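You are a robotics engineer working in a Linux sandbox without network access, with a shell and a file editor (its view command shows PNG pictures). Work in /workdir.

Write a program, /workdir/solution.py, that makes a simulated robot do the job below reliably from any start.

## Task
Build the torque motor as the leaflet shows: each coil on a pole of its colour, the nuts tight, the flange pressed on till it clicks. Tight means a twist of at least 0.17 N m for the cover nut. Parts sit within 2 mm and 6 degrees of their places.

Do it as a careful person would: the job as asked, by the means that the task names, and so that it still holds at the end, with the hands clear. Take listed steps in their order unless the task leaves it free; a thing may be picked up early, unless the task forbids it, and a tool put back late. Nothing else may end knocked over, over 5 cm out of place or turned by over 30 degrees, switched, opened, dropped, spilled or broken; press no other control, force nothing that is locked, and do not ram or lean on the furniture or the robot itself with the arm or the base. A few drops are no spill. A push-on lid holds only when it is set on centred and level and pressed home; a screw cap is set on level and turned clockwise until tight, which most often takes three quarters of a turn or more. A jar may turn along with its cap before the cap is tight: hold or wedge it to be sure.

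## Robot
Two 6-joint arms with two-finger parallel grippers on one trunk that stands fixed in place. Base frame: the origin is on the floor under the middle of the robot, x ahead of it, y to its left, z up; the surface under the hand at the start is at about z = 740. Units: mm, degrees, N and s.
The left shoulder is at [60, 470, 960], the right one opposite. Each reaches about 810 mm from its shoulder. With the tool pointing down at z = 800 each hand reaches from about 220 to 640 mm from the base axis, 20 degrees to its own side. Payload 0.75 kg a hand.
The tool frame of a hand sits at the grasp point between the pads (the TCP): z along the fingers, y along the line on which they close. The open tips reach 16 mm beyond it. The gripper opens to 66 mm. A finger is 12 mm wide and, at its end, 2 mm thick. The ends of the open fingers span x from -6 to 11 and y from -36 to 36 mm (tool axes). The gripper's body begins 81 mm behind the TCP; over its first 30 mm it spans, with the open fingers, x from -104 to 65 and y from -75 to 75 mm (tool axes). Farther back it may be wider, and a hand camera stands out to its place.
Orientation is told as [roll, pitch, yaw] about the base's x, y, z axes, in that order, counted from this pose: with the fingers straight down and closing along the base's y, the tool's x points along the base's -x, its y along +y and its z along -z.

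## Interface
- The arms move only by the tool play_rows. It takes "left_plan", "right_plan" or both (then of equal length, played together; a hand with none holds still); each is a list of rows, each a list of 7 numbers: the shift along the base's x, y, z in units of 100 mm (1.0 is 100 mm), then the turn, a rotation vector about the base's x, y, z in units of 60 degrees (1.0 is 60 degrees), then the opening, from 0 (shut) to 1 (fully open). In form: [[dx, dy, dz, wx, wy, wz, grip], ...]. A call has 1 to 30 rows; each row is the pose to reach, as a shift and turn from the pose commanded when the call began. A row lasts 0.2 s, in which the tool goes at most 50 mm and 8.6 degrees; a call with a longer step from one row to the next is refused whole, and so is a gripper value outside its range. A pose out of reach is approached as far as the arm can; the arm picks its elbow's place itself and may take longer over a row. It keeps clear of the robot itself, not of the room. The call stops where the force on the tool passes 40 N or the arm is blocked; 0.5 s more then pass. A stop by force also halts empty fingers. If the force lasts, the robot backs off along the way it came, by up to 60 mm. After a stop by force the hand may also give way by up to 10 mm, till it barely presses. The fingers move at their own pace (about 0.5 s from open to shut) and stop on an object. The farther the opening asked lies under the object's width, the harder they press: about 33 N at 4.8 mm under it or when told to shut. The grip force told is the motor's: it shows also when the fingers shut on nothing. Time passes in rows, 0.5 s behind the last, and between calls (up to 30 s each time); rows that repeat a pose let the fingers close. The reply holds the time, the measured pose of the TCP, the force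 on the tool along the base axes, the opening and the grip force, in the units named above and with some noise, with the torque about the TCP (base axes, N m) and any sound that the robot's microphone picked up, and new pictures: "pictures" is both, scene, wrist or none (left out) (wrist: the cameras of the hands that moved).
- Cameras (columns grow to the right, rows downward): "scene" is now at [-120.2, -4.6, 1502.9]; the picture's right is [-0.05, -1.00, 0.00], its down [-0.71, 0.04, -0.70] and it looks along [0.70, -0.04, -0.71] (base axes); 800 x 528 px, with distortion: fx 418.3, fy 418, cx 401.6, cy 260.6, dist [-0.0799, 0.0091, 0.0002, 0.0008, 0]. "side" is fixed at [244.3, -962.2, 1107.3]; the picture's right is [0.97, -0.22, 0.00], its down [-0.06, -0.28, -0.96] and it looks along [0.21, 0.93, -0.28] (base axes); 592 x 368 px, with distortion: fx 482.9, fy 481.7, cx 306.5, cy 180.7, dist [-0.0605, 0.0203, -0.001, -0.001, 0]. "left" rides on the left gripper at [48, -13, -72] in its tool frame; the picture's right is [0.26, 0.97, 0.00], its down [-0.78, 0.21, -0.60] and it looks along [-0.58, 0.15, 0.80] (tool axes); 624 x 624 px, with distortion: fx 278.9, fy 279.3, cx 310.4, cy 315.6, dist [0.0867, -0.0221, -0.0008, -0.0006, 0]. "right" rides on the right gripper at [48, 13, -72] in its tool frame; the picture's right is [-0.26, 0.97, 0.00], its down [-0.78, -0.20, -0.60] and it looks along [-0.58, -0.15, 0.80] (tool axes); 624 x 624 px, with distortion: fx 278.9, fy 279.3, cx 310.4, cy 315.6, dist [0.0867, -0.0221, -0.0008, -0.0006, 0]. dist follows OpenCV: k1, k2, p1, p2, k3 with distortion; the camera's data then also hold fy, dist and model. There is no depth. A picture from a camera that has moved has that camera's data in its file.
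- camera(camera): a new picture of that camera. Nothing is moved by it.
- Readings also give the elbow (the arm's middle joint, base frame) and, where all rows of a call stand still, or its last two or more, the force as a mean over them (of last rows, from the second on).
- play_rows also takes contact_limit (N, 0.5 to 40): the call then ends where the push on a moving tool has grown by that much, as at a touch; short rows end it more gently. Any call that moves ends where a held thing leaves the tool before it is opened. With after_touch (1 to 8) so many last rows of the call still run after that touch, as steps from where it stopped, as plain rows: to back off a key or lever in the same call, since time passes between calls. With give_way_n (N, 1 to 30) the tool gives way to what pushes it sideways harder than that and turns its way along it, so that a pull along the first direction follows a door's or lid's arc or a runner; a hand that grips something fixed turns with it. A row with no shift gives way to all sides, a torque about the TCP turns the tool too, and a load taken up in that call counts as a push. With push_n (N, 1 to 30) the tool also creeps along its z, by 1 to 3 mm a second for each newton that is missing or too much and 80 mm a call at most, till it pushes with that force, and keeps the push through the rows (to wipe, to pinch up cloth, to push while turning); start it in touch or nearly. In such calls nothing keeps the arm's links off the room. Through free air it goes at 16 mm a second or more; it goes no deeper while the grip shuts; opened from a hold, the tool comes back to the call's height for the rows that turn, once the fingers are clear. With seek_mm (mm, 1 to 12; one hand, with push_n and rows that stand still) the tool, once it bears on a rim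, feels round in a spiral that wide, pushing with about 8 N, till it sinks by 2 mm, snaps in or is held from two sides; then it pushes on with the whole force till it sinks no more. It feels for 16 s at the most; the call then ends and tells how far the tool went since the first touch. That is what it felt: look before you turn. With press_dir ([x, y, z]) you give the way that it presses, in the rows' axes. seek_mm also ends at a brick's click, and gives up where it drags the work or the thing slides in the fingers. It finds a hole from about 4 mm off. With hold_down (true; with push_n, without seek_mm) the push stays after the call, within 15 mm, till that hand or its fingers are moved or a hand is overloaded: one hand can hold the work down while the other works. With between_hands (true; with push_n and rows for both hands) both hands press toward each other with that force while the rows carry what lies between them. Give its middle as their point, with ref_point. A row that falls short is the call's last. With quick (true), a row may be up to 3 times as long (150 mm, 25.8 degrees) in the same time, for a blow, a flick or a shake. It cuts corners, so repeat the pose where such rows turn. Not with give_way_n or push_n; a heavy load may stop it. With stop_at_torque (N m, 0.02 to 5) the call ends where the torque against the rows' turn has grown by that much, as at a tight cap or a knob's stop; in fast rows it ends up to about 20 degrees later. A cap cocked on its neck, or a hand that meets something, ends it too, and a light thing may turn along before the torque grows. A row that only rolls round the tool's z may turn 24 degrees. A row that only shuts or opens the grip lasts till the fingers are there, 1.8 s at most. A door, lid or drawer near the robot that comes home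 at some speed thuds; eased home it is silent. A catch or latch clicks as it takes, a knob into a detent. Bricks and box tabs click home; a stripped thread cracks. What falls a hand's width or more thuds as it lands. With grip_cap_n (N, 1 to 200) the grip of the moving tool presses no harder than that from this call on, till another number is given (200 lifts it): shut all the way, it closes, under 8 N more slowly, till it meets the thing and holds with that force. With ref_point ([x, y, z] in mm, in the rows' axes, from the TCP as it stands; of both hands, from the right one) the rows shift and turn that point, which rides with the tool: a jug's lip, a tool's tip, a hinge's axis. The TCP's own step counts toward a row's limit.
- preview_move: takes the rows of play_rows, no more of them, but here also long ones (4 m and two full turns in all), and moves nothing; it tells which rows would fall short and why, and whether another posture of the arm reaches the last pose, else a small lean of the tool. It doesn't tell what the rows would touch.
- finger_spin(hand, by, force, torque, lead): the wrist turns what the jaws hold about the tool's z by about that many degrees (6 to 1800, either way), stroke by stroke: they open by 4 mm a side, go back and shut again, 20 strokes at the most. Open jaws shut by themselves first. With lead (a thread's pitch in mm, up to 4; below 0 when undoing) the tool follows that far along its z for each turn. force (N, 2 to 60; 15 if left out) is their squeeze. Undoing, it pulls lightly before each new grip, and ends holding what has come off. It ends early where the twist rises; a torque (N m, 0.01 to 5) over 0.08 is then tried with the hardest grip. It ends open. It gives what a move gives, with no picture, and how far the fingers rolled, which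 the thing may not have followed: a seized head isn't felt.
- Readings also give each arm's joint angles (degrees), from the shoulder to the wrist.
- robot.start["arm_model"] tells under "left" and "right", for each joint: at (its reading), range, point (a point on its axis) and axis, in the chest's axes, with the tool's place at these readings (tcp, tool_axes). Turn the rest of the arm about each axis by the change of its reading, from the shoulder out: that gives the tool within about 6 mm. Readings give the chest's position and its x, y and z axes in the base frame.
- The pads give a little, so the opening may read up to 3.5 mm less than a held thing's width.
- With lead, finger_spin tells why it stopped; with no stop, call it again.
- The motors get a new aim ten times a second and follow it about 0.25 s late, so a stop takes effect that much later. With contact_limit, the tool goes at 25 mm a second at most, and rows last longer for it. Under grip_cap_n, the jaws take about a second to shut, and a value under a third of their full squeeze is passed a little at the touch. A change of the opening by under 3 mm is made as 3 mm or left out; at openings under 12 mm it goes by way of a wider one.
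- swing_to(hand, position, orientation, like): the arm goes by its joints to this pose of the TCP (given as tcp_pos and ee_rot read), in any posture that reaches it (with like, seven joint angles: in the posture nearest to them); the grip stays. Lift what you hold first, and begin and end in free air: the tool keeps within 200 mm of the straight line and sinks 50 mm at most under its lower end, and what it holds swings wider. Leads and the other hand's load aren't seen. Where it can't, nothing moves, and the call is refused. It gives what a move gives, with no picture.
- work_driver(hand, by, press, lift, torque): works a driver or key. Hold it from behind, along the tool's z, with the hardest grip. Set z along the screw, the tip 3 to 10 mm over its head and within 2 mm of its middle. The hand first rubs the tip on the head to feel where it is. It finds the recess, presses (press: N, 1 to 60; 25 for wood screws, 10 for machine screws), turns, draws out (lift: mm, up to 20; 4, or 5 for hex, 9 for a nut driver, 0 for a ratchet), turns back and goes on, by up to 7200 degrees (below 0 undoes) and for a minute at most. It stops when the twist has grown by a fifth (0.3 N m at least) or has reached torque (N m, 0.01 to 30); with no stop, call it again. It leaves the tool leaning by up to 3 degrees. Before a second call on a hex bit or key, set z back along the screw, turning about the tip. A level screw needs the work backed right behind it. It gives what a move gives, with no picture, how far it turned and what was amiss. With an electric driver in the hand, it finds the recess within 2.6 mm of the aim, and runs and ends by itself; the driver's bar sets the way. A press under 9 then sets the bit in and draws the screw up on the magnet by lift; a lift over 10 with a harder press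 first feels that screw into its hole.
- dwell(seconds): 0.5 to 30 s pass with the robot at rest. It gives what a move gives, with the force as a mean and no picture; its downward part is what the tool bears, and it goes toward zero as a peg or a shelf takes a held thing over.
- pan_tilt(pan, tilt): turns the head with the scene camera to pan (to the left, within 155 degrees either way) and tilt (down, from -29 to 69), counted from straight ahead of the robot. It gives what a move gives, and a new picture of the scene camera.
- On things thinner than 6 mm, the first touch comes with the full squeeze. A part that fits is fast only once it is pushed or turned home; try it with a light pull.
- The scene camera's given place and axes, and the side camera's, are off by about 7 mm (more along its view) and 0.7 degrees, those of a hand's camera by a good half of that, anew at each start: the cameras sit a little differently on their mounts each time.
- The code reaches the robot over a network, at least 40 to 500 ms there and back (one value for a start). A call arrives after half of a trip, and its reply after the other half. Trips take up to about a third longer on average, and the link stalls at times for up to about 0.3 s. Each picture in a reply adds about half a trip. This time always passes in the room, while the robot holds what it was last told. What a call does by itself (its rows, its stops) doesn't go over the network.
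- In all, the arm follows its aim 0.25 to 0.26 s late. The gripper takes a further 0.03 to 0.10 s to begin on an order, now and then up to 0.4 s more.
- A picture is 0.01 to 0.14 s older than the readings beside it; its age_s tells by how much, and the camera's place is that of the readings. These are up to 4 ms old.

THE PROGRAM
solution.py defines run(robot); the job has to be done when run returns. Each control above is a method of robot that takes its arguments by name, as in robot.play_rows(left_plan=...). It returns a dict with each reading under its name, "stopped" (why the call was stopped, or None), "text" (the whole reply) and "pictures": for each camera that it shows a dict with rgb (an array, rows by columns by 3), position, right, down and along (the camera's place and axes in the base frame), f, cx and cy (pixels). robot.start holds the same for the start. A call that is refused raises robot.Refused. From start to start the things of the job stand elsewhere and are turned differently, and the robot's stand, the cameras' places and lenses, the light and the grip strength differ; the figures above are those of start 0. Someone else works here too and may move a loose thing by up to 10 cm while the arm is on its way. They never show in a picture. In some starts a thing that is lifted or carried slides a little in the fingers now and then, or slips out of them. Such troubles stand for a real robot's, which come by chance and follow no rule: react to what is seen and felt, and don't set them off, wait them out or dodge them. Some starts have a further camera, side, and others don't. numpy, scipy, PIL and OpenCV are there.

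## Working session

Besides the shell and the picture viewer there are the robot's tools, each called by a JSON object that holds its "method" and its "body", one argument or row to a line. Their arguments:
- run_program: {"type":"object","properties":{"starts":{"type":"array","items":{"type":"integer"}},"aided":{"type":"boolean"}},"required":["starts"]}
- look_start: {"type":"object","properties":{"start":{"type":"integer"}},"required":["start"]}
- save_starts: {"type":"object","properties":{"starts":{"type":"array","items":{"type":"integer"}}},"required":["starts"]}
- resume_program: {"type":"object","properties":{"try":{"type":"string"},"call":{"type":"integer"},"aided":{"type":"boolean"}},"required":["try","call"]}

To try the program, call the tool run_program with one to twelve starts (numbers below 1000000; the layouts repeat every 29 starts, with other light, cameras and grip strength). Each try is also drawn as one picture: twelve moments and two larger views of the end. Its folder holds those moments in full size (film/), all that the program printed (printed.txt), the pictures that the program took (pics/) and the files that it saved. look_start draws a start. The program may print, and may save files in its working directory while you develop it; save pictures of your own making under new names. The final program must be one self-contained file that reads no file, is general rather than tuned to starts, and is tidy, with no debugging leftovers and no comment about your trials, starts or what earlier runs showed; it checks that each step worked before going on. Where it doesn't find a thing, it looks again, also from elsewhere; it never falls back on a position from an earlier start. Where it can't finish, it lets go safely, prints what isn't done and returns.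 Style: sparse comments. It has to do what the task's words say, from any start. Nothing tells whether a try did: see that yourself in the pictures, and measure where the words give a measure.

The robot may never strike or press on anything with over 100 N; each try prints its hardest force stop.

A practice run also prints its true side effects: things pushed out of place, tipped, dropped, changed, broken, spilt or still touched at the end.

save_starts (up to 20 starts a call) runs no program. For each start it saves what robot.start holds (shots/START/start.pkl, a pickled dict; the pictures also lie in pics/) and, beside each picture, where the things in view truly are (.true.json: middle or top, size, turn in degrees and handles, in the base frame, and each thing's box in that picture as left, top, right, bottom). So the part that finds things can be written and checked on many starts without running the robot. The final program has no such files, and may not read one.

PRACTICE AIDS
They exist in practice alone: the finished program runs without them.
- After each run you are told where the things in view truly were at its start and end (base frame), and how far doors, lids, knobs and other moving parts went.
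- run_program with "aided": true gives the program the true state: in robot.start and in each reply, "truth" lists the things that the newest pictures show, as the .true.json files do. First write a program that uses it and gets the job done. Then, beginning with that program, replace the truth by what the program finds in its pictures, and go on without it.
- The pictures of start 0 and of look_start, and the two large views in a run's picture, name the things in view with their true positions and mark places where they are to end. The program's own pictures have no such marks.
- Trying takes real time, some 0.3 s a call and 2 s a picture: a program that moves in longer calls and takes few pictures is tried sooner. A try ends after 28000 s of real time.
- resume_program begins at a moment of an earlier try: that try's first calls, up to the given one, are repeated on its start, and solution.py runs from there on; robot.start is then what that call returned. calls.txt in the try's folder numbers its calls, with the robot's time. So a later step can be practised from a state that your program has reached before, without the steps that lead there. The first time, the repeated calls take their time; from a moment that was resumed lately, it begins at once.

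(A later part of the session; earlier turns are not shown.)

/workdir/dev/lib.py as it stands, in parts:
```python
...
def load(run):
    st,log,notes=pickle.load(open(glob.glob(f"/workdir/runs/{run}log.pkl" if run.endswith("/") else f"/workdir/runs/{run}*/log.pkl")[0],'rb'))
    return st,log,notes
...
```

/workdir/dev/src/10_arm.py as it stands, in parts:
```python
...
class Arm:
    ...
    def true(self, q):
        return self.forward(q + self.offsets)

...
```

```bash
cd /workdir; sed -n 1,290p dev/src/60_work.py
```

```text
# ---------------------------------------------------------------- finding things

FLOOR = TABLE + 135


class Bench:
    """The two hands and what they know of the motor and the loose parts."""

    def __init__(self, robot):
        self.link = Link(robot)
        self.hands = self.link.arms = [Hand(self.link, side) for side in ('left', 'right')]
        self.calibration = Calibration(self.hands)
        self.motor = Motor(self.calibration)
        self.loose, self.table_edge = [], None
        self.busy = None
        self.trying, self.failed = [], []

    def lookout(self, hand, y=470):
        hand.travel(np.array([330, y * np.sign(hand.shoulder[1]), TABLE + 230]), attitude(0, rad(12)), FLOOR, opening=FULL_OPEN)

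    def use(self, hand):
        if self.busy not in (None, hand):
            self.lookout(self.busy)
        self.busy = hand

    def nearest_hand(self, place):
        return min(self.hands, key=lambda hand: norm(hand.shoulder - place))

    def view(self, hand, target, distance, swing=0.0, least=0.0):
        """A picture of a place from about `distance`, or None if this hand can't get there."""
        for lean in LEANS[LEANS >= least]:
            R = attitude(hand.outward(target) + swing, lean)
            P = target - R @ [-20, 0, distance]
            P = P + R[:, 2] * max(0, TABLE + 122 - P[2]) / R[2, 2]
            if 230 < hand.stretch(P, R) < 585 and hand.inverse(P, R) is not None:
                self.use(hand)
                hand.travel(P, R, FLOOR, opening=FULL_OPEN)
                return hand.look()
        return None

    def at_hand(self, part):
        """Whether a part is within reach and off the motor."""
        return norm((part.t - self.nearest_hand(part.t).shoulder)[:2]) < 780 and norm(part.t - self.motor.t) > 75 + part.kind.radius

    def vacant(self, part):
        return self.at_hand(part) and not any(overlap(part, other) for other in self.loose)

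    def observe(self, picture, middle, reach):
        for part in scan(picture, middle, reach):
            known = any(other.kind is part.kind and norm(other.t - part.t) < 14 for other in self.loose)
            if self.at_hand(part) and not known:
                self.loose = [other for other in self.loose if not overlap(part, other)] + [part]

    def spot_motor(self):
        for pan, tilt in ((0, 45), (-20, 50), (20, 50)):
            picture = Picture(self.link.call('pan_tilt', pan=pan, tilt=tilt)['pictures']['scene'])
            fit = self.motor.find(picture, [520, 0], 380, cell=2.5)
            if fit:
                return fit.t
        raise Trouble('the stator was not found')

    def study_motor(self, hand, near):
        """Looks at the stator from several sides, which also calibrates the arm."""
        seen = 0
        for distance, swing, least in ((170, 0, 0), (130, 0.9, 0), (130, -0.9, 0), (130, 0, 0.45), (200, 0.4, 0.2)):
            picture = self.view(hand, on_table(near) + 30 * UP, distance, swing, least)
            fit = picture and self.motor.find(picture, near, 110)
            if fit:
                self.motor.note(picture, fit, 15 if seen else 45)
                self.motor.read_colours(picture, fit)
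                near, seen = self.motor.t, seen + 1
        if seen < 2:
            raise Trouble(f'the {hand.side} hand did not see the stator')

    def prepare(self):
        for hand in self.hands:
            self.lookout(hand)
            hand.look()
            hand.measure_mount(self.link.reading['pictures'][hand.side])
        near = self.spot_motor()
        hands = sorted(self.hands, key=lambda hand: norm(hand.shoulder - near))
        for hand in hands:
            self.study_motor(hand, near)
            near = self.motor.t
        if any(len(self.motor.free_seats(kind)) != 2 for kind in COILS):
            raise Trouble('the colours of the poles were not made out')
        for hand, y in itertools.product(hands[::-1], (60, 260, 470)):
            self.use(hand)
            self.lookout(hand, y)
            self.observe(hand.look(), hand.P + [140, 0, 0], 300)
        things = [part.t + circle(part.kind.radius, 0) for part in self.loose] + [self.motor.t + circle(82, 0)]
        self.table_edge = cv2.convexHull(np.vstack(things)[:, :2].astype(np.float32))[:, 0]

    def of_kind(self, kind):
        return [part for part in self.loose if part.kind is kind]

    def look_for(self, kind, places):
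        """Looks at these places in turn until one more part of this kind turns up."""
        had = len(self.of_kind(kind))
        for place, swing in places:
            picture = self.view(self.nearest_hand(place), on_table(place), 220, swing)
            if picture:
                self.observe(picture, place, 250)
            if picture and len(self.of_kind(kind)) <= had:
                fit = fallen(picture, kind, [t for t in blots(picture, place, 250) if self.vacant(Part(kind, t))])
                self.loose += [Part.posed(kind, fit.R, fit.t)] if fit else []
            if len(self.of_kind(kind)) > had:
                return

    def hunt(self, kind):
        places = [on_table(xy) for y in (200, 0, 400, -200, -400, 580) for xy in ((570, y), (380, y))]
        self.look_for(kind, [(place, swing) for swing in (0.0, 0.8) for place in places])
        if not self.of_kind(kind):
            raise Trouble(f'no {kind.name} was found')

    def forget(self, part):
        self.loose = [other for other in self.loose if other is not part]

    def confirm(self, hand, part):
        """Whether a look from above shows the part at its place; one that is gone is looked for nearby."""
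        kind = part.kind
        for distance, swing in ((130, 0.0), (130, 0.7), (130, -0.7), (170, 0.3)):
            picture = self.view(hand, part.t, distance, swing)
            if picture is None:
                continue
            fit, lying = locate(picture, Part(kind, part.t, part.yaw), 16), fallen(picture, kind, [part.t])
            if lying and lying.merit > fit.merit + 0.03:
                fit = lying
            elif not looks_like(picture, kind, fit, 0.5) or abs(fit.rise) > 6:
                self.forget(part)
                self.look_for(kind, [(part.t, 0.0), (part.t, 0.8)])
                return False
            clear = part.follow(picture, fit)
            self.observe(picture, part.t, 150)
            if clear:
                return True
        raise Trouble(f'the {kind.name} was not made out')

    def measure(self, picture, kind, foot):
        """The fit of a part that should sit on the motor with its foot at `foot`; its `off` tells how far it is from there."""
        motor = self.motor.sight(picture, [(*foot[:2], r + 1, foot[2] + z0, foot[2] + z1) for r, z0, z1 in kind.opaque])
        masks = [(x - foot[0], y - foot[1], r, z0 - foot[2], z1 - foot[2]) for x, y, r, z0, z1 in self.motor.shape(but=foot).masks]
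        shape = Shape(kind.shape.solids, kind.shape.circles, kind.shape.spacing, kind.shape.masks + masks)
        t, shifts = motor.t + motor.R @ foot, grid([0], [0], np.arange(-7, 26, 0.5))
        t = t + shifts[search(picture, shape, motor.R, t, shifts).argmax()]
        fit = Fit(picture, shape, motor.R, t, [0.5, 0.5, 2, 1.5, 1.5, 0.01], reaches=(3, 2, 2))
        fit.off, fit.tilt, fit.motor = (fit.t - motor.t) @ motor.R - foot, slant(motor.R.T @ fit.R[:, 2]), motor
        return fit


# ---------------------------------------------------------------- sliding a part on

class Insertion:
    """Slides the held part down onto its seat, as one picture shows the two, feeling for the hole where it stalls."""

    def __init__(self, move, motor):
        hand = self.hand = move.hand
        self.kind, self.axes, self.origin = hand.kind, motor.R, motor.t + motor.R @ move.seat
        self.R, self.aside, self.bottom = move.give, np.zeros(3), hand.kind.seat + hand.kind.slide
        if self.kind is COVER:
            self.R = turn(UP * wrap(bearing_of(motor.R[:, 0]) - bearing_of((hand.R @ hand.held[0])[:, 0]), rad(120))) @ hand.R

    def place(self):
        return (self.hand.foot() - self.origin) @ self.axes

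    def height(self):
        return self.place()[2]

    def pose(self, height):
        return self.hand.carrying(self.origin + self.axes @ (self.aside + UP * height), self.R)

    def press(self, depth, **move):
        self.hand.nudge(self.hand.held[1], depth, **move)

    def hover(self, gate, shift=CENTRE):
        """Lines the part up so that the shoulder alone takes it through the gate; the other joints then add no error."""
        hand = self.hand
        arc = hand.jacobian(hand.held[1])[:3, 1]
        P, R = self.pose(gate)
        hand.settle(P + shift + 2.5 * arc / arc[2], R, hand.held[1], spin=0.6 if self.kind is COVER else 3, along=arc)

    def feel(self, gate, depth):
        """Drags the part over the rim in a zigzag, outward only, as the arm would press harder on its way in."""
        out = polar(1, self.hand.outward(self.origin))
        self.hover(gate, -2.2 * out)
        self.press(self.height() - gate + 3)
        for k, ahead in enumerate(np.linspace(-2.2, 2.6, 10)):
            if self.height() < gate - 2.5:
                break
            P, R = self.pose(self.height())
            side = (-1) ** k * np.cross(UP, out)
            shift = self.origin + self.axes @ self.aside + ahead * out + 3.2 * side - self.hand.foot()
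            spin = rotvec(R @ self.hand.R.T)[2] + rad(1.5) * (1, -1, 0)[k % 3] if self.kind is COVER else 0
            self.press(depth, shift=side * (shift @ side) + out * max(shift @ out, 0), spin=spin)

    def move_to(self, height, speed):
        with suppress(Overload):
            self.hand.go(*self.pose(height), speed=speed, learn=False)

    def enter(self, gate):
        if self.height() > gate + 10:
            self.move_to(gate + 4, 6)
        self.hover(gate)
        for depth in (4, 7):
            if self.height() > gate - 2.5:
                self.press(self.height() - gate + depth)
        for depth in (4, 7):
            if self.height() > gate - 2.5:
                self.feel(gate, depth)
        return self.height() < gate - 2.5

    def sink(self):
        """Lowers the part as far as it goes readily; one that binds comes free when it is let go."""
        stalls, out = 0, polar(1, self.hand.outward(self.origin))
        while self.height() > self.bottom + 1.2 and stalls < (2 if self.kind.slide else 4):
            before = self.height()
            self.aside = self.place() * FLAT * (0.3 if self.kind is ROTOR else 0.7)
            if before > self.bottom + 3:
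                self.move_to(max(before - 7, self.bottom + 0.5), 4)
            if before - self.height() < 1:
                stalls += 1
                self.press(2 + 2 * stalls, shift=(stalls > 1) * (-1) ** stalls * (2.5 * np.cross(UP, out) + 0.5 * out))

    def run(self):
        """Whether the part went on. A short way could also be a part that gave way in the fingers, so that is looked at."""
        if not all(self.enter(gate) for gate in self.kind.gates):
            return False
        self.sink()
        if self.kind.gates[0] - self.bottom < 8:
            self.hand.measure_held(self.hand.look())
        return norm(self.place()[:2]) < 5 and self.height() < max(self.bottom + 3, self.kind.gates[-1] - 5)


# ---------------------------------------------------------------- screwing a nut down

class Screwing:
    """Turns a nut about its stud by swinging the hand to and fro between the given headings."""
    OPENING = NUT.width + 10
    TORQUE = 0.22

    def __init__(self, hand, lean, headings, foot):
        self.hand, self.lean, self.middle, self.half = hand, lean, headings.mean(), np.ptp(headings) / 2
        self.point = foot + NUT.grip * UP

    def pose(self, swing):
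        return gripping(self.point, attitude(self.middle + swing, self.lean))

    def swing(self):
        return wrap(heading_of(self.hand.R) - self.middle)

    def swing_to(self, swing, **options):
        steps = np.linspace(self.swing(), swing, 2 + int(abs(swing - self.swing()) / rad(7.5)))[1:]
        with suppress(Overload):
            self.hand.follow(self.hand.line([self.pose(step) for step in steps], 25), learn=False, **options)

    def centre(self):
        fit = refine(self.hand.look(), NUT.shape, EYE, self.point - NUT.grip * UP, grid(*[span(4, 1)] * 3))
        if fit.support < 0.5:
            raise Trouble('the nut is not between the fingers')
        self.point = fit.t + NUT.grip * UP

    def stroke(self, reach, look, **options):
        """Grips and turns; returns the turns made and whether the nut resisted with the full torque."""
        hand = self.hand
        self.swing_to(reach, opening=self.OPENING)
        if look:
            self.centre()
        hand.settle(*self.pose(reach), GRIP_POINT, side=1.5, height=2, tilt=2, spin=6, tries=4)
        start = self.swing()
        try:
            self.swing_to(-reach, opening=0, **options)
            resisted = -hand.torque @ hand.R[:, 2] > 0.1 + 0.15 * np.cos(self.lean)
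        except Stopped as stop:
            resisted = 'torque' in str(stop)
        return (start - self.swing()) / (2 * np.pi), resisted

    def run(self, foot):
        """Follows the nut's height in `foot`. The last strokes are short, since a slipping grip walks off the nut."""
        P, R = self.pose(0)
        self.hand.go(P + 15 * UP, R, opening=self.OPENING)
        self.hand.go(P, R, speed=8)
        tight, rolled = 0, 0.0
        for count in range(160):
            if foot[2] > NUT_TIGHT + 0.3 + self.half / np.pi:
                turns, _ = self.stroke(self.half, count % 3 == 0)
            else:
                turns, resisted = self.stroke(min(self.half, rad(22)), count % 3 == 0, stop_at_torque=self.TORQUE)
                tight += resisted
```

```bash
cd /workdir; sed -n 291,560p dev/src/60_work.py
```

```text
            drop = min(turns * NUT_PITCH, foot[2] - NUT_TIGHT)
            foot[2] -= drop
            self.point = self.point - drop * UP
            rolled += turns
            if tight == 3 or rolled > 8:
                break
        return tight == 3


# ---------------------------------------------------------------- the work

ORDER = [coil for coil in COILS for _ in range(2)] + [BEARING, ROTOR, COVER, NUT, NUT, NUT, FLANGE]
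ATTEMPTS = 6


class Work(Bench):
    done = 0

    def approach(self, move):
        """Brings the hand over the part and measures it; returns the picture and the fit, or None if it is gone."""
        hand, part, kind = move.hand, move.part, move.part.kind
        self.use(hand)
        self.trying = [(hand, part.t, move.take)]
        hand.travel(*gripping(part.t + UP * (kind.height + 25), move.take), FLOOR, opening=FULL_OPEN)
        picture = hand.look()
        fit = locate(picture, part, 10)
        if fit.support < 0.45 or abs(fit.rise) > 7:
            self.failed += self.trying
            return None
        part.follow(picture, fit)
        return picture, fit

    def pick(self, move, picture, fit):
        hand, part, kind = move.hand, move.part, move.part.kind
        R, foot = part.pose()
        grip = max(foot[2] + kind.grip * R[2, 2] - TABLE - 2, 8) if part.tilt else kind.grip
        above, there = (gripping(part.t + UP * (fit.rise + z), move.take) for z in (kind.height + 12, grip))
        hand.go(*above, opening=min(kind.width + 12, FULL_OPEN))
        hand.settle(*above, GRIP_POINT, side=1.5, height=4, tilt=1.5, tries=6)
        hand.go(*there, speed=8)
        if hand.settle(*there, GRIP_POINT, side=1.0, height=1.2, tilt=1.0, tries=8) > 3:
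            raise Trouble(f'the fingers did not get around the {kind.name}')
        hand.play([], 0)
        if abs(hand.opening - kind.width + 1) > 3.5:
            raise Trouble(f'the fingers missed the {kind.name}')
        t = (fit.t - hand.P) @ hand.R
        t[1] = -kind.grip * R[:, 2] @ hand.R[:, 1] if part.tilt else 0
        hand.kind, hand.held, hand.load, hand.origin = kind, (hand.R.T @ R, t), kind.weight, (part.t, move.take)
        self.forget(part)
        hand.lift(25)
        if not part.tilt:
            self.calibration.add(picture, fit, False)
            self.calibration.solve()

    def put_down(self, hand, spot, R):
        hand.travel(*hand.carrying(spot + 18 * UP, R), FLOOR)
        with suppress(Trouble):
            hand.measure_held(hand.look())
        if not hand.holds():
            raise Trouble(f'the {hand.kind.name} is lost')
        hand.go(*hand.carrying(spot + 6 * UP, R), speed=8)
        hand.go(*hand.carrying(spot, R), speed=6, learn=False)
        hand.nudge(hand.held[1], 5)
        self.loose.append(Part.posed(hand.kind, hand.R @ hand.held[0], hand.foot()))
        hand.let_go()
        hand.lift(35)

    def take(self, parts, relay):
        """Picks the handiest of these parts up if it is still there, and sets it down if that is the plan; returns the move made."""
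        move = Planner(self, parts[0].kind).best(parts, relay)
        if not self.confirm(move.hand, move.part):
            return None
        move = Planner(self, move.part.kind).best([move.part], relay)
        seen = self.approach(move)
        if seen is None:
            return None
        self.pick(move, *seen)
        if move.spot is not None:
            self.put_down(move.hand, move.spot, move.give)
        return move

    def fetch(self, kind):
        """Ends with a part of this kind in the hand that can bring it to its seat."""
        relay = 'if easier'
        for _ in range(12):
            if not self.of_kind(kind):
                self.hunt(kind)
            move = self.take(self.of_kind(kind), relay)
            if move and move.spot is None:
                return move
            relay = 'never' if move and not move.part.tilt else relay
        raise Trouble(f'the {kind.name} could not be taken')

    def clear_the_way(self):
        """Moves the parts that the cover and the nuts would put out of reach."""
        to_come = COVER.solids(self.motor.at(COVER.seat * UP))
        to_come += [solid for stud in STUDS for solid in NUT.solids(self.motor.at(stud + NUT_TIGHT * UP))]
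        for _ in range(6):
            for part in self.of_kind(NUT) + self.of_kind(FLANGE):
                if Planner(self, part.kind, to_come).ease(part) > Planner(self, part.kind).ease(part) + 8:
                    self.take([part], 'always')
                    break
            else:
                return

    def insert(self, move):
        hand, kind = move.hand, move.part.kind

        def sight():
            picture = hand.look()
            hand.measure_held(picture)
            return Insertion(move, self.motor.sight(picture))

        top = max(solid[4] for solid in self.motor.solids()) - TABLE
        self.trying = [(hand, self.motor.at(move.seat + UP * (kind.seat + kind.slide)), move.give)]
        hand.travel(*hand.carrying(self.motor.at(move.seat + UP * (top + 16)), move.give), FLOOR)
        hand.go(*sight().pose(kind.gates[0] + 8), speed=12)
        for _ in range(3):
            insertion = sight()
            if insertion.run():
                return
            insertion.move_to(kind.gates[0] + 9, 8)
        raise Trouble(f'the {kind.name} did not go on')

    def press_down(self, move, fit, pushes):
        """Presses on a part with both fingertips, harder and harder, until it clicks."""
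        hand, kind, R, clicks = move.hand, move.part.kind, move.give, self.link.clicks
        tip = np.array([3 if slant(-R[:, 2]) < 4 else 7.5, 0, 16.5])
        top = fit.t + kind.top[1] * UP
        self.use(hand)
        hand.travel(top + 25 * UP - R @ tip, R, FLOOR)
        hand.go(top + 8 * UP - R @ tip, R, opening=2 * kind.top[0])
        hand.settle(top + 4 * UP - R @ tip, R, tip, side=1, height=2, tries=6)
        q = hand.line([(top - R @ tip, R)], 25)[-1]
        with suppress(Overload):
            for push in pushes:
                if self.link.clicks == clicks:
                    hand.play([hand.order(q, SHOULDER, push)] * 2)
        hand.lift(30)
        hand.play([], FULL_OPEN)

    def inspect(self, hand, kind, foot):
        """The fit of a part on or over its seat, seen from where the hand is or else from above."""
        place = self.motor.at(foot + kind.grip * UP)
        for swing in (None, 0.0, 0.6)[int(norm(hand.P - place) > 80):]:
            picture = hand.look() if swing is None else self.view(hand, place, 90, swing)
            fit = picture and self.measure(picture, kind, foot)
            if fit and looks_like(picture, kind, fit, 0.5):
                self.motor.note(picture, fit.motor, 2.5)
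                return fit
        raise Trouble(f'the {kind.name} is not on its seat')

    def fit(self, kind):
        """Brings a part of this kind to a free seat; returns the move that did it."""
        move = self.fetch(kind)
        hand, foot = move.hand, move.seat + kind.seat * UP
        try:
            self.insert(move)
        except Trouble:
            dropped_on_seat = not hand.holds() and norm((hand.foot() - self.motor.at(foot))[:2]) < 6
            if not dropped_on_seat:
                raise
        hand.let_go()
        hand.lift(30)
        for push in (6, 12, 18, None):
            fit = self.inspect(hand, kind, foot)
            if fit.off[2] < (3 if kind in (NUT, FLANGE) else 1.7) and fit.tilt < 5:
                self.motor.fitted.append((kind, foot + fit.off * FLAT * (kind is ROTOR)))
                return move
            if push:
                self.press_down(move, fit, (push / 2, push))
        raise Trouble(f'the {kind.name} does not go down')

    def tighten(self, foot):
        hand, lean, headings = widest_stroke(self.hands, self.motor.at(foot * FLAT + UP * (NUT_TIGHT + NUT.grip)),
                                             self.motor.solids(but=foot))
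        self.use(hand)
        hand.travel(*gripping(self.motor.at(foot + UP * 40), attitude(headings.mean(), lean)), FLOOR, opening=FULL_OPEN)
        tight = Screwing(hand, lean, headings, self.measure(hand.look(), NUT, foot).t).run(foot)
        hand.play([], Screwing.OPENING)
        hand.lift(30)
        if not tight or self.inspect(hand, NUT, foot).off[2] > 1.7:
            raise Trouble('a nut did not get tight')

    def press_flange(self, move, foot, clicks):
        if self.link.clicks == clicks:
            self.press_down(move, self.inspect(move.hand, FLANGE, foot), (4, 10, 14, 17, 20, 23, 26, 30))
        self.inspect(move.hand, FLANGE, foot)
        if self.link.clicks == clicks:
            raise Trouble('the flange did not click')

    def free_hand(self):
        """Puts back what the busy hand holds and lifts it clear."""
        hand = self.busy
        if hand.holds():
            with suppress(Trouble):
                hand.lift(30)
                self.put_down(hand, *hand.origin)
        hand.let_go()
        hand.lift(40)

    def recover(self):
        """Frees the hand, looks for what has got lost and measures the motor anew."""
        if self.busy:
            place = self.busy.P
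            self.free_hand()
            if self.table_edge is not None:
                for kind in dict.fromkeys(ORDER):
                    if self.motor.has(kind) + len(self.of_kind(kind)) < ORDER.count(kind):
                        self.look_for(kind, [(place, 0.0), (place, 0.8)])
                self.calibration.places.append(self.calibration.places[-1].copy())
                self.study_motor(self.nearest_hand(self.motor.t), self.motor.t)

    def insist(self, step, *arguments):
        for attempt in range(ATTEMPTS):
            try:
                if attempt:
                    self.recover()
                return step(*arguments)
            except Trouble:
                self.failed += self.trying
                self.trying = []
                if attempt == ATTEMPTS - 1:
                    raise

    def add(self, kind):
        if kind is COVER:
            self.insist(self.clear_the_way)
        clicks = self.link.clicks
        move = self.insist(self.fit, kind)
        foot = self.motor.fitted[-1][1]
        if kind is NUT:
            self.insist(self.tighten, foot)
        if kind is FLANGE:
            self.insist(self.press_flange, move, foot, clicks)

    def build(self):
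        try:
            if self.table_edge is None:
                self.insist(self.prepare)
            for kind in ORDER[self.done:]:
                self.add(kind)
                self.done += 1
        except Trouble as trouble:
            print(f'Gave up because {trouble}. Not done:', ', '.join(kind.name for kind in ORDER[self.done:]))
            if self.busy:
                with suppress(Trouble):
                    self.free_hand()
        with suppress(Trouble):
            self.use(None)


def run(robot):
    Work(robot).build()
```

```bash
cd /workdir; ls -la /tmp/r0.pkl /tmp/r1.pkl; cat > /tmp/a.py <<'E'
import pickle,numpy as np
np.set_printoptions(precision=2,suppress=True,linewidth=200)
D=pickle.load(open('/tmp/r0.pkl','rb'))+pickle.load(open('/tmp/r1.pkl','rb'))
print(len(D)); print(D[0])
E
python /tmp/a.py; ls -t /tmp/*.py | head
```

```text
-rw-r--r-- 1 agent agent 273627 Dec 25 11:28 /tmp/r0.pkl
-rw-r--r-- 1 agent agent 282317 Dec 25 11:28 /tmp/r1.pkl
1626
('cover nut', array([438.34,  98.34, 745.19]), np.float64(0.8865248226950354), np.float64(5.188211995618758), array([ 0.69,  0.61,  0.93,  0.18,  0.58,  0.9 , 10.22, 35.94, 32.91, 32.31, 32.13, 28.64, 26.71, 31.94, 32.21, 30.92, 35.45,  9.38,  1.2 ,  1.24,  0.98,  0.54,  0.43,  0.61,  0.46,  0.42,  0.81,
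        0.18,  0.53,  0.44,  0.28,  0.59,  0.61,  0.43,  0.51,  0.9 ,  0.4 ,  1.12,  0.32,  0.58,  0.98,  0.43,  1.15,  0.44,  0.39,  0.55,  0.46,  0.6 ], dtype=float32), np.float64(360.04254127544124), '024_start30', 8, array([518.53, -94.44, 740.  ]))
/tmp/a.py
/tmp/f.py
/tmp/f2.py
/tmp/v.py
/tmp/exp.py
/tmp/cy.py
/tmp/leaf.py
/tmp/t3.py
/tmp/t2.py
/tmp/dbgplan.py
```

```bash
cd /workdir; cat /tmp/f.py; cat > /tmp/a.py <<'E'
import pickle,numpy as np,json,glob
np.set_printoptions(precision=2,suppress=True,linewidth=200)
D=pickle.load(open('/tmp/r0.pkl','rb'))+pickle.load(open('/tmp/r1.pkl','rb'))
rows=[]
for name,t,sup,rise,d,dist,run,i,mt in D:
    fr=[np.mean(d<tol) if len(d) else -1 for tol in (2,3,5,8)]
    rows.append((fr[1],name,t[:2],round(sup,2),round(rise,1),np.round(fr,2),len(d),round(dist),run,i,mt[:2]))
rows.sort(key=lambda r:r[0])
for r in rows[:70]: print(*r[1:])
E
python /tmp/a.py
```

```text
exec(open('/workdir/dev/lib.py').read())
import re,time
res=[]; L=pickle.load(open('dev/layouts.pkl','rb'))
runs=sorted(glob.glob('runs/025*')+glob.glob('runs/024*'))
for run in runs[int(sys.argv[1])::2]:
    run=run[5:]; st,log,notes=load(run+'/'); w=snap(run,100); mt=w.motor.t; ref={}
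    def tint(p,P):
        uv=p.project(P); lab=sample(p.lab,uv)[sample(p.free,uv)>.99]; return lab[:,1:]/(lab[:,:1]+16)*70
    for n in notes:
        if n[1].startswith('find') and n[2] and n[0]<40:
            p=picture_at(w,log,n[2][0]); ref.setdefault(n[2][1],[]).append(np.median(tint(p,mt+circle(100,0,48)),0))
    print(run,{k:np.array(v).round(0).tolist()[::2] for k,v in ref.items()},flush=True)
    idx=[i for i,l in enumerate(log) if l[2]['pictures'] and l[0]=='play_rows' and l[2][list(l[2]['pictures'])[0]+'_opening']>64 and l[2][list(l[2]['pictures'])[0]+'_tcp_pos'][2]>850]
    for i in idx[:18]+idx[18::3]:
        side=list(log[i][2]['pictures'])[0]; w=snap(run,max(i,60)); p=picture_at(w,log,i); P,R=p.tool; mid=P+R[:,2]*(740-P[2])/R[2,2]+[60,0,0]
        for kinds,most in ((COILS,10),([NUT],8),([BEARING],3),([FLANGE],3)):
            for t in round_things(p,*kinds[0].face,mid,220,1.5,most):
                if norm(t-mt)<75+kinds[0].radius: continue
                f=locate(p,Part(kinds[0],t),3)
                for k in kinds:
                    if f.in_view>.55 and looks_like(p,k,f,.5):
                        d=norm(tint(p,on_table(f.t)+circle(k.radius+8,0,48))-np.median(ref[side],0),axis=1)
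                        res.append((k.name,f.t,f.support,f.rise,d,norm(f.t-p.t),run,i,mt))
pickle.dump(res,open(f'/tmp/r{sys.argv[1]}.pkl','wb'))
red coil [749.49 -49.39] 0.55 -0.9 [0. 0. 0. 0.] 48 460 024_start30 243 [518.53 -94.44]
cover nut [707.69  -9.78] 0.52 -1.0 [0. 0. 0. 0.] 48 338 024_start30 364 [518.53 -94.44]
cover nut [ 717.79 -165.62] 0.68 0.7 [0. 0. 0. 0.] 48 384 024_start30 613 [518.53 -94.44]
cover nut [ 318.32 -294.88] 0.64 -3.2 [0. 0. 0. 0.] 48 318 024_start30 619 [518.53 -94.44]
cover nut [694.48 100.67] 0.61 -1.3 [0. 0. 0. 0.] 48 363 024_start30 675 [518.53 -94.44]
cover nut [521.42 774.51] 0.52 1.3 [0. 0. 0. 0.] 48 429 024_start30 695 [518.53 -94.44]
cover nut [701.9   -3.18] 0.52 -1.1 [0. 0. 0. 0.] 48 406 024_start30 701 [518.53 -94.44]
cover nut [710.28   0.48] 0.54 0.4 [0. 0. 0. 0.] 48 476 024_start32 16 [493.04 117.05]
cover nut [714.68 113.36] 0.56 0.1 [0. 0. 0. 0.] 48 284 024_start32 424 [493.04 117.05]
red coil [860.86  80.74] 0.58 1.8 [0. 0. 0. 0.] 47 503 024_start32 678 [493.04 117.05]
cover nut [869.88  79.14] 0.6 -0.4 [0. 0. 0. 0.] 48 511 024_start32 678 [493.04 117.05]
cover nut [ 345.15 -287.47] 0.58 -2.1 [0. 0. 0. 0.] 48 349 024_start34 5 [486.05 -37.98]
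cover nut [710.17 -25.48] 0.56 -0.4 [0. 0. 0. 0.] 48 451 024_start34 25 [486.05 -37.98]
cover nut [717.79 -15.03] 0.52 -0.5 [0. 0. 0. 0.] 48 428 024_start34 569 [486.05 -37.98]
cover nut [740.27 -31.51] 0.51 -2.2 [0. 0. 0. 0.] 48 437 024_start34 607 [486.05 -37.98]
cover nut [697.79 -33.17] 0.52 -0.2 [0. 0. 0. 0.] 48 457 024_start37 25 [457.91 -50.87]
cover nut [ 315.66 -320.67] 0.67 -3.8 [0. 0. 0. 0.] 48 310 024_start37 36 [457.91 -50.87]
cover nut [705.    88.34] 0.51 -0.1 [0. 0. 0. 0.] 48 344 024_start37 389 [457.91 -50.87]
cover nut [706.75 -39.09] 0.53 -0.5 [0. 0. 0. 0.] 48 390 024_start37 483 [457.91 -50.87]
cover nut [660.01  79.4 ] 0.52 -0.5 [0. 0. 0. 0.] 48 363 024_start41 10 [500.51  20.45]
red coil [730.67  79.39] 0.61 -0.2 [0. 0. 0. 0.] 48 456 024_start41 14 [500.51  20.45]
cover nut [ 360.71 -289.62] 0.58 -0.1 [0. 0. 0. 0.] 48 351 024_start45 5 [436.15 -61.23]
cover nut [ 377.15 -284.33] 0.56 -1.5 [0. 0. 0. 0.] 48 358 024_start45 38 [436.15 -61.23]
cover nut [698.4   35.86] 0.54 0.1 [0. 0. 0. 0.] 48 439 024_start45 378 [436.15 -61.23]
cover nut [699.74  36.78] 0.53 0.1 [0. 0. 0. 0.] 48 438 024_start45 470 [436.15 -61.23]
cover nut [ 304.14 -196.5 ] 0.63 -3.3 [0. 0. 0. 0.] 48 326 025_start36 27 [447.62 100.04]
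cover nut [ 304.55 -175.32] 0.65 -0.1 [0. 0. 0. 0.] 28 301 025_start36 29 [447.62 100.04]
cover nut [705.13 235.62] 0.62 -2.0 [0. 0. 0. 0.] 48 263 025_start36 62 [447.62 100.04]
cover nut [874.09 134.91] 0.5 0.7 [0. 0. 0. 0.] 48 361 025_start36 551 [447.62 100.04]
cover nut [702.33 229.72] 0.54 -3.7 [0. 0. 0. 0.] 48 218 025_start36 551 [447.62 100.04]
output flange [940.94 280.09] 0.58 -0.5 [0. 0. 0. 0.] 48 396 025_start36 551 [447.62 100.04]
cover nut [ 329.4  -397.52] 0.69 -1.5 [0. 0. 0. 0.] 48 306 025_start46 5 [ 460.8  -144.35]
cover nut [ 329.91 -407.79] 0.56 2.6 [0. 0. 0. 0.] 48 301 025_start46 36 [ 460.8  -144.35]
cover nut [697.98  20.93] 0.59 1.1 [0. 0. 0. 0.] 48 316 025_start46 237 [ 460.8  -144.35]
red coil [752.9  -89.98] 0.51 0.4 [0. 0. 0. 0.] 48 323 025_start46 318 [ 460.8  -144.35]
red coil [778.79 -93.29] 0.57 1.1 [0. 0. 0. 0.] 48 354 025_start46 385 [ 460.8  -144.35]
cover nut [697.91  25.3 ] 0.58 -0.6 [0. 0. 0. 0.] 48 293 025_start46 552 [ 460.8  -144.35]
cover nut [703.8  103.36] 0.52 -0.1 [0. 0. 0. 0.] 48 367 025_start49 628 [486.79  25.76]
cover nut [667.65  55.59] 0.54 1.9 [0.   0.   0.23 0.35] 48 404 025_start52 118 [461.03 -28.16]
cover nut [ 385.91 -306.92] 0.76 5.8 [0. 0. 0. 0.] 48 203 025_start52 350 [461.03 -28.16]
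cover nut [803.    10.03] 0.53 -0.5 [0. 0. 0. 0.] 48 365 025_start52 626 [461.03 -28.16]
cover nut [ 412.86 -367.09] 0.54 -1.4 [0. 0. 0. 0.] 48 333 025_start55 5 [ 516.73 -167.57]
cover nut [763.84 -59.63] 0.51 1.4 [0. 0. 0. 0.] 48 395 025_start55 21 [ 516.73 -167.57]
cover nut [762.38 -65.14] 0.51 1.2 [0. 0. 0. 0.] 48 376 025_start55 750 [ 516.73 -167.57]
cover nut [745.11   8.19] 0.56 -1.0 [0.  0.  0.  0.1] 48 433 025_start59 8 [518.62 -94.23]
cover nut [338.04 -75.28] 0.56 -2.0 [0. 0. 0. 0.] 38 354 024_start31 30 [476.77 108.23]
cover nut [ 338.14 -107.24] 0.58 -3.5 [0. 0. 0. 0.] 46 339 024_start31 35 [476.77 108.23]
cover nut [757.28 104.47] 0.51 -0.2 [0. 0. 0. 0.] 48 332 024_start31 333 [476.77 108.23]
cover nut [725.7  152.89] 0.52 -0.4 [0. 0. 0. 0.] 48 403 024_start31 425 [476.77 108.23]
cover nut [718.87 263.82] 0.61 -0.7 [0. 0. 0. 0.] 48 427 024_start31 521 [476.77 108.23]
red coil [771.09 114.06] 0.61 -0.5 [0. 0. 0. 0.] 48 402 024_start31 529 [476.77 108.23]
cover nut [713.8  256.34] 0.63 -0.7 [0. 0. 0. 0.] 48 361 024_start31 529 [476.77 108.23]
red coil [787.89 113.13] 0.53 0.0 [0. 0. 0. 0.] 48 415 024_start31 539 [476.77 108.23]
cover nut [735.  256.2] 0.63 -0.5 [0. 0. 0. 0.] 48 377 024_start31 539 [476.77 108.23]
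red coil [787.98 113.99] 0.6 -0.7 [0. 0. 0. 0.] 48 414 024_start31 551 [476.77 108.23]
cover nut [735.3  256.99] 0.61 -1.1 [0. 0. 0. 0.] 48 377 024_start31 551 [476.77 108.23]
cover nut [ 333.96 -376.61] 0.73 -2.3 [0. 0. 0. 0.] 48 315 024_start33 5 [464.6  -66.89]
cover nut [705.99  58.33] 0.55 -0.0 [0. 0. 0. 0.] 48 402 024_start33 19 [464.6  -66.89]
cover nut [698.08 -45.35] 0.57 -0.3 [0. 0. 0. 0.] 48 457 024_start33 25 [464.6  -66.89]
cover nut [ 325.1  -399.47] 0.59 -3.0 [0. 0. 0. 0.] 48 337 024_start33 36 [464.6  -66.89]
cover nut [ 324.07 -377.07] 0.76 -3.9 [0. 0. 0. 0.] 48 314 024_start33 38 [464.6  -66.89]
cover nut [685.51  57.78] 0.54 -0.1 [0.   0.   0.12 0.17] 48 412 024_start33 86 [464.6  -66.89]
cover nut [695.56  79.3 ] 0.52 -0.0 [0. 0. 0. 0.] 48 341 024_start33 337 [464.6  -66.89]
cover nut [706.26 -51.82] 0.51 -0.9 [0. 0. 0. 0.] 48 346 024_start33 660 [464.6  -66.89]
cover nut [ 373.04 -295.51] 0.61 -0.3 [0. 0. 0. 0.] 48 349 024_start35 5 [ 585.13 -110.88]
cover nut [763.04  -0.99] 0.58 0.3 [0. 0. 0. 0.] 48 342 024_start35 21 [ 585.13 -110.88]
red coil [804.72  22.42] 0.51 1.9 [0. 0. 0. 0.] 48 461 024_start35 595 [ 585.13 -110.88]
cover nut [711.1  -35.77] 0.52 -0.6 [0. 0. 0. 0.] 48 380 024_start39 478 [ 470.2  -118.67]
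cover nut [393.19 -89.86] 0.62 -1.9 [0. 0. 0. 0.] 48 326 024_start42 25 [454.49 167.32]
cover nut [390.17 -69.73] 0.56 -3.9 [0. 0. 0. 0.] 48 371 024_start42 27 [454.49 167.32]
```

```bash
cd /workdir; cat > /tmp/a.py <<'E'
import pickle,numpy as np,json,glob
np.set_printoptions(precision=2,suppress=True,linewidth=200)
D=pickle.load(open('/tmp/r0.pkl','rb'))+pickle.load(open('/tmp/r1.pkl','rb'))
rows=[]
for name,t,sup,rise,d,dist,run,i,mt in D:
    s=int(run.split('start')[1])%29
    tr=[]
    for f in glob.glob(f'shots/{s}/**/*scene.true.json',recursive=True):
        j=json.load(open(f)); tr=j if isinstance(j,list) else j.get('things',j)
    fr=[np.mean(d<tol) if len(d) else -1 for tol in (2,3,5,8)]
    rows.append((fr[2],name,t[:2],round(sup,2),round(rise,1),np.round(fr,2),len(d),round(dist),run,i,mt[:2]))
rows.sort(key=lambda r:r[0])
print(np.histogram([r[0] for r in rows],np.arange(-.05,1.1,.05))[0])
for r in [r for r in rows if 0<r[0]<.4][:90]: print(*r[1:])
E
python /tmp/a.py
```

```text
[  0 107   0   2   3  11   7  10   5  11   7  18  16 105 149 511 407  56  24  10   8 159]
cover nut [685.51  57.78] 0.54 -0.1 [0.   0.   0.12 0.17] 48 412 024_start33 86 [464.6  -66.89]
cover nut [606.97 117.57] 0.55 0.2 [0.02 0.12 0.15 0.17] 48 306 024_start31 521 [476.77 108.23]
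cover nut [591.21 118.43] 0.79 -0.7 [0.06 0.09 0.15 0.42] 33 394 024_start34 768 [486.05 -37.98]
cover nut [611.97 -69.79] 0.53 1.4 [0.06 0.08 0.19 0.33] 48 369 024_start37 19 [457.91 -50.87]
cover nut [590.04 118.06] 0.77 -0.8 [0.08 0.15 0.19 0.5 ] 26 407 024_start34 569 [486.05 -37.98]
cover nut [601.65 -61.76] 0.53 1.4 [0.12 0.17 0.21 0.31] 48 442 024_start37 34 [457.91 -50.87]
cover nut [621.01  75.85] 0.54 2.1 [0.02 0.04 0.21 0.33] 48 463 025_start49 34 [486.79  25.76]
cover nut [515.47 206.23] 0.54 0.9 [0.14 0.17 0.22 0.25] 36 391 025_start49 36 [486.79  25.76]
cover nut [615.79 -62.11] 0.54 1.8 [0.05 0.15 0.22 0.25] 40 341 024_start37 8 [457.91 -50.87]
cover nut [653.32  76.46] 0.53 -1.7 [0.   0.1  0.23 0.31] 48 408 025_start52 14 [461.03 -28.16]
cover nut [667.65  55.59] 0.54 1.9 [0.   0.   0.23 0.35] 48 404 025_start52 118 [461.03 -28.16]
cover nut [604.18 -63.54] 0.58 -0.0 [0.12 0.23 0.25 0.35] 48 391 024_start37 25 [457.91 -50.87]
cover nut [343.74 287.17] 0.55 -1.6 [0.21 0.21 0.25 0.25] 48 417 025_start36 19 [447.62 100.04]
cover nut [666.5   50.47] 0.55 1.1 [0.   0.08 0.25 0.33] 48 404 025_start52 21 [461.03 -28.16]
cover nut [598.16 218.28] 0.51 1.1 [0.04 0.08 0.25 0.33] 48 464 024_start33 27 [464.6  -66.89]
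cover nut [626.23 363.45] 0.59 -2.4 [0.   0.1  0.25 0.35] 48 484 025_start47 34 [508.34 133.66]
cover nut [528.38 176.67] 0.56 0.4 [0.23 0.27 0.27 0.35] 48 409 024_start45 27 [436.15 -61.23]
cover nut [621.91 -27.32] 0.52 1.1 [0.23 0.25 0.27 0.38] 48 414 025_start55 16 [ 516.73 -167.57]
cover nut [623.96 -31.28] 0.58 -2.7 [0.23 0.25 0.27 0.38] 48 457 025_start55 32 [ 516.73 -167.57]
cover nut [652.5  381.23] 0.55 -1.5 [0.06 0.21 0.27 0.31] 48 496 025_start47 2 [508.34 133.66]
output flange [691.41 265.94] 0.51 0.9 [0.23 0.25 0.27 0.29] 48 341 025_start47 38 [508.34 133.66]
yellow coil [684.31 282.5 ] 0.54 -1.1 [0.25 0.25 0.27 0.29] 48 255 025_start47 590 [508.34 133.66]
red coil [608.29 159.91] 0.71 1.0 [0.25 0.25 0.29 0.33] 48 363 024_start54 19 [574.26  -0.8 ]
cover nut [515.24 213.28] 0.53 1.7 [0.23 0.23 0.31 0.38] 48 432 025_start49 25 [486.79  25.76]
cover nut [466.77 385.4 ] 0.54 0.3 [0.23 0.27 0.31 0.33] 48 383 024_start31 37 [476.77 108.23]
cover nut [599.74 204.86] 0.53 0.3 [0.12 0.27 0.31 0.4 ] 48 331 024_start33 86 [464.6  -66.89]
cover nut [520.21 192.5 ] 0.53 0.2 [0.29 0.29 0.31 0.38] 48 383 024_start54 36 [574.26  -0.8 ]
cover nut [562.8  180.64] 0.52 1.0 [0.21 0.29 0.32 0.37] 38 421 025_start52 29 [461.03 -28.16]
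cover nut [468.05 337.57] 0.52 0.6 [0.19 0.25 0.33 0.4 ] 48 364 024_start45 29 [436.15 -61.23]
cover nut [513.77 222.2 ] 0.54 -1.6 [0.23 0.27 0.33 0.4 ] 48 401 025_start49 19 [486.79  25.76]
cover nut [552.29 122.63] 0.53 -1.5 [0.1  0.25 0.33 0.4 ] 48 325 024_start33 86 [464.6  -66.89]
cover nut [523.35 198.66] 0.54 1.1 [0.26 0.28 0.33 0.38] 39 406 024_start54 34 [574.26  -0.8 ]
cover nut [ 686.11 -159.16] 0.52 -0.2 [0.17 0.23 0.33 0.42] 48 340 025_start44 526 [587.64 -54.  ]
cover nut [609. 117.] 0.63 -1.4 [0.02 0.23 0.35 0.4 ] 48 339 024_start31 564 [476.77 108.23]
blue coil [298.15 362.03] 0.79 -1.1 [0.37 0.37 0.37 0.39] 38 378 024_start42 21 [454.49 167.32]
cover nut [319.68 312.75] 0.54 -1.7 [0.29 0.35 0.38 0.42] 48 426 024_start42 23 [454.49 167.32]
blue coil [531.03  29.81] 0.85 0.1 [0.32 0.35 0.38 0.46] 37 380 025_start59 16 [518.62 -94.23]
output flange [592.62  30.77] 0.61 -8.6 [0.29 0.33 0.4  0.6 ] 48 242 025_start59 456 [518.62 -94.23]
```

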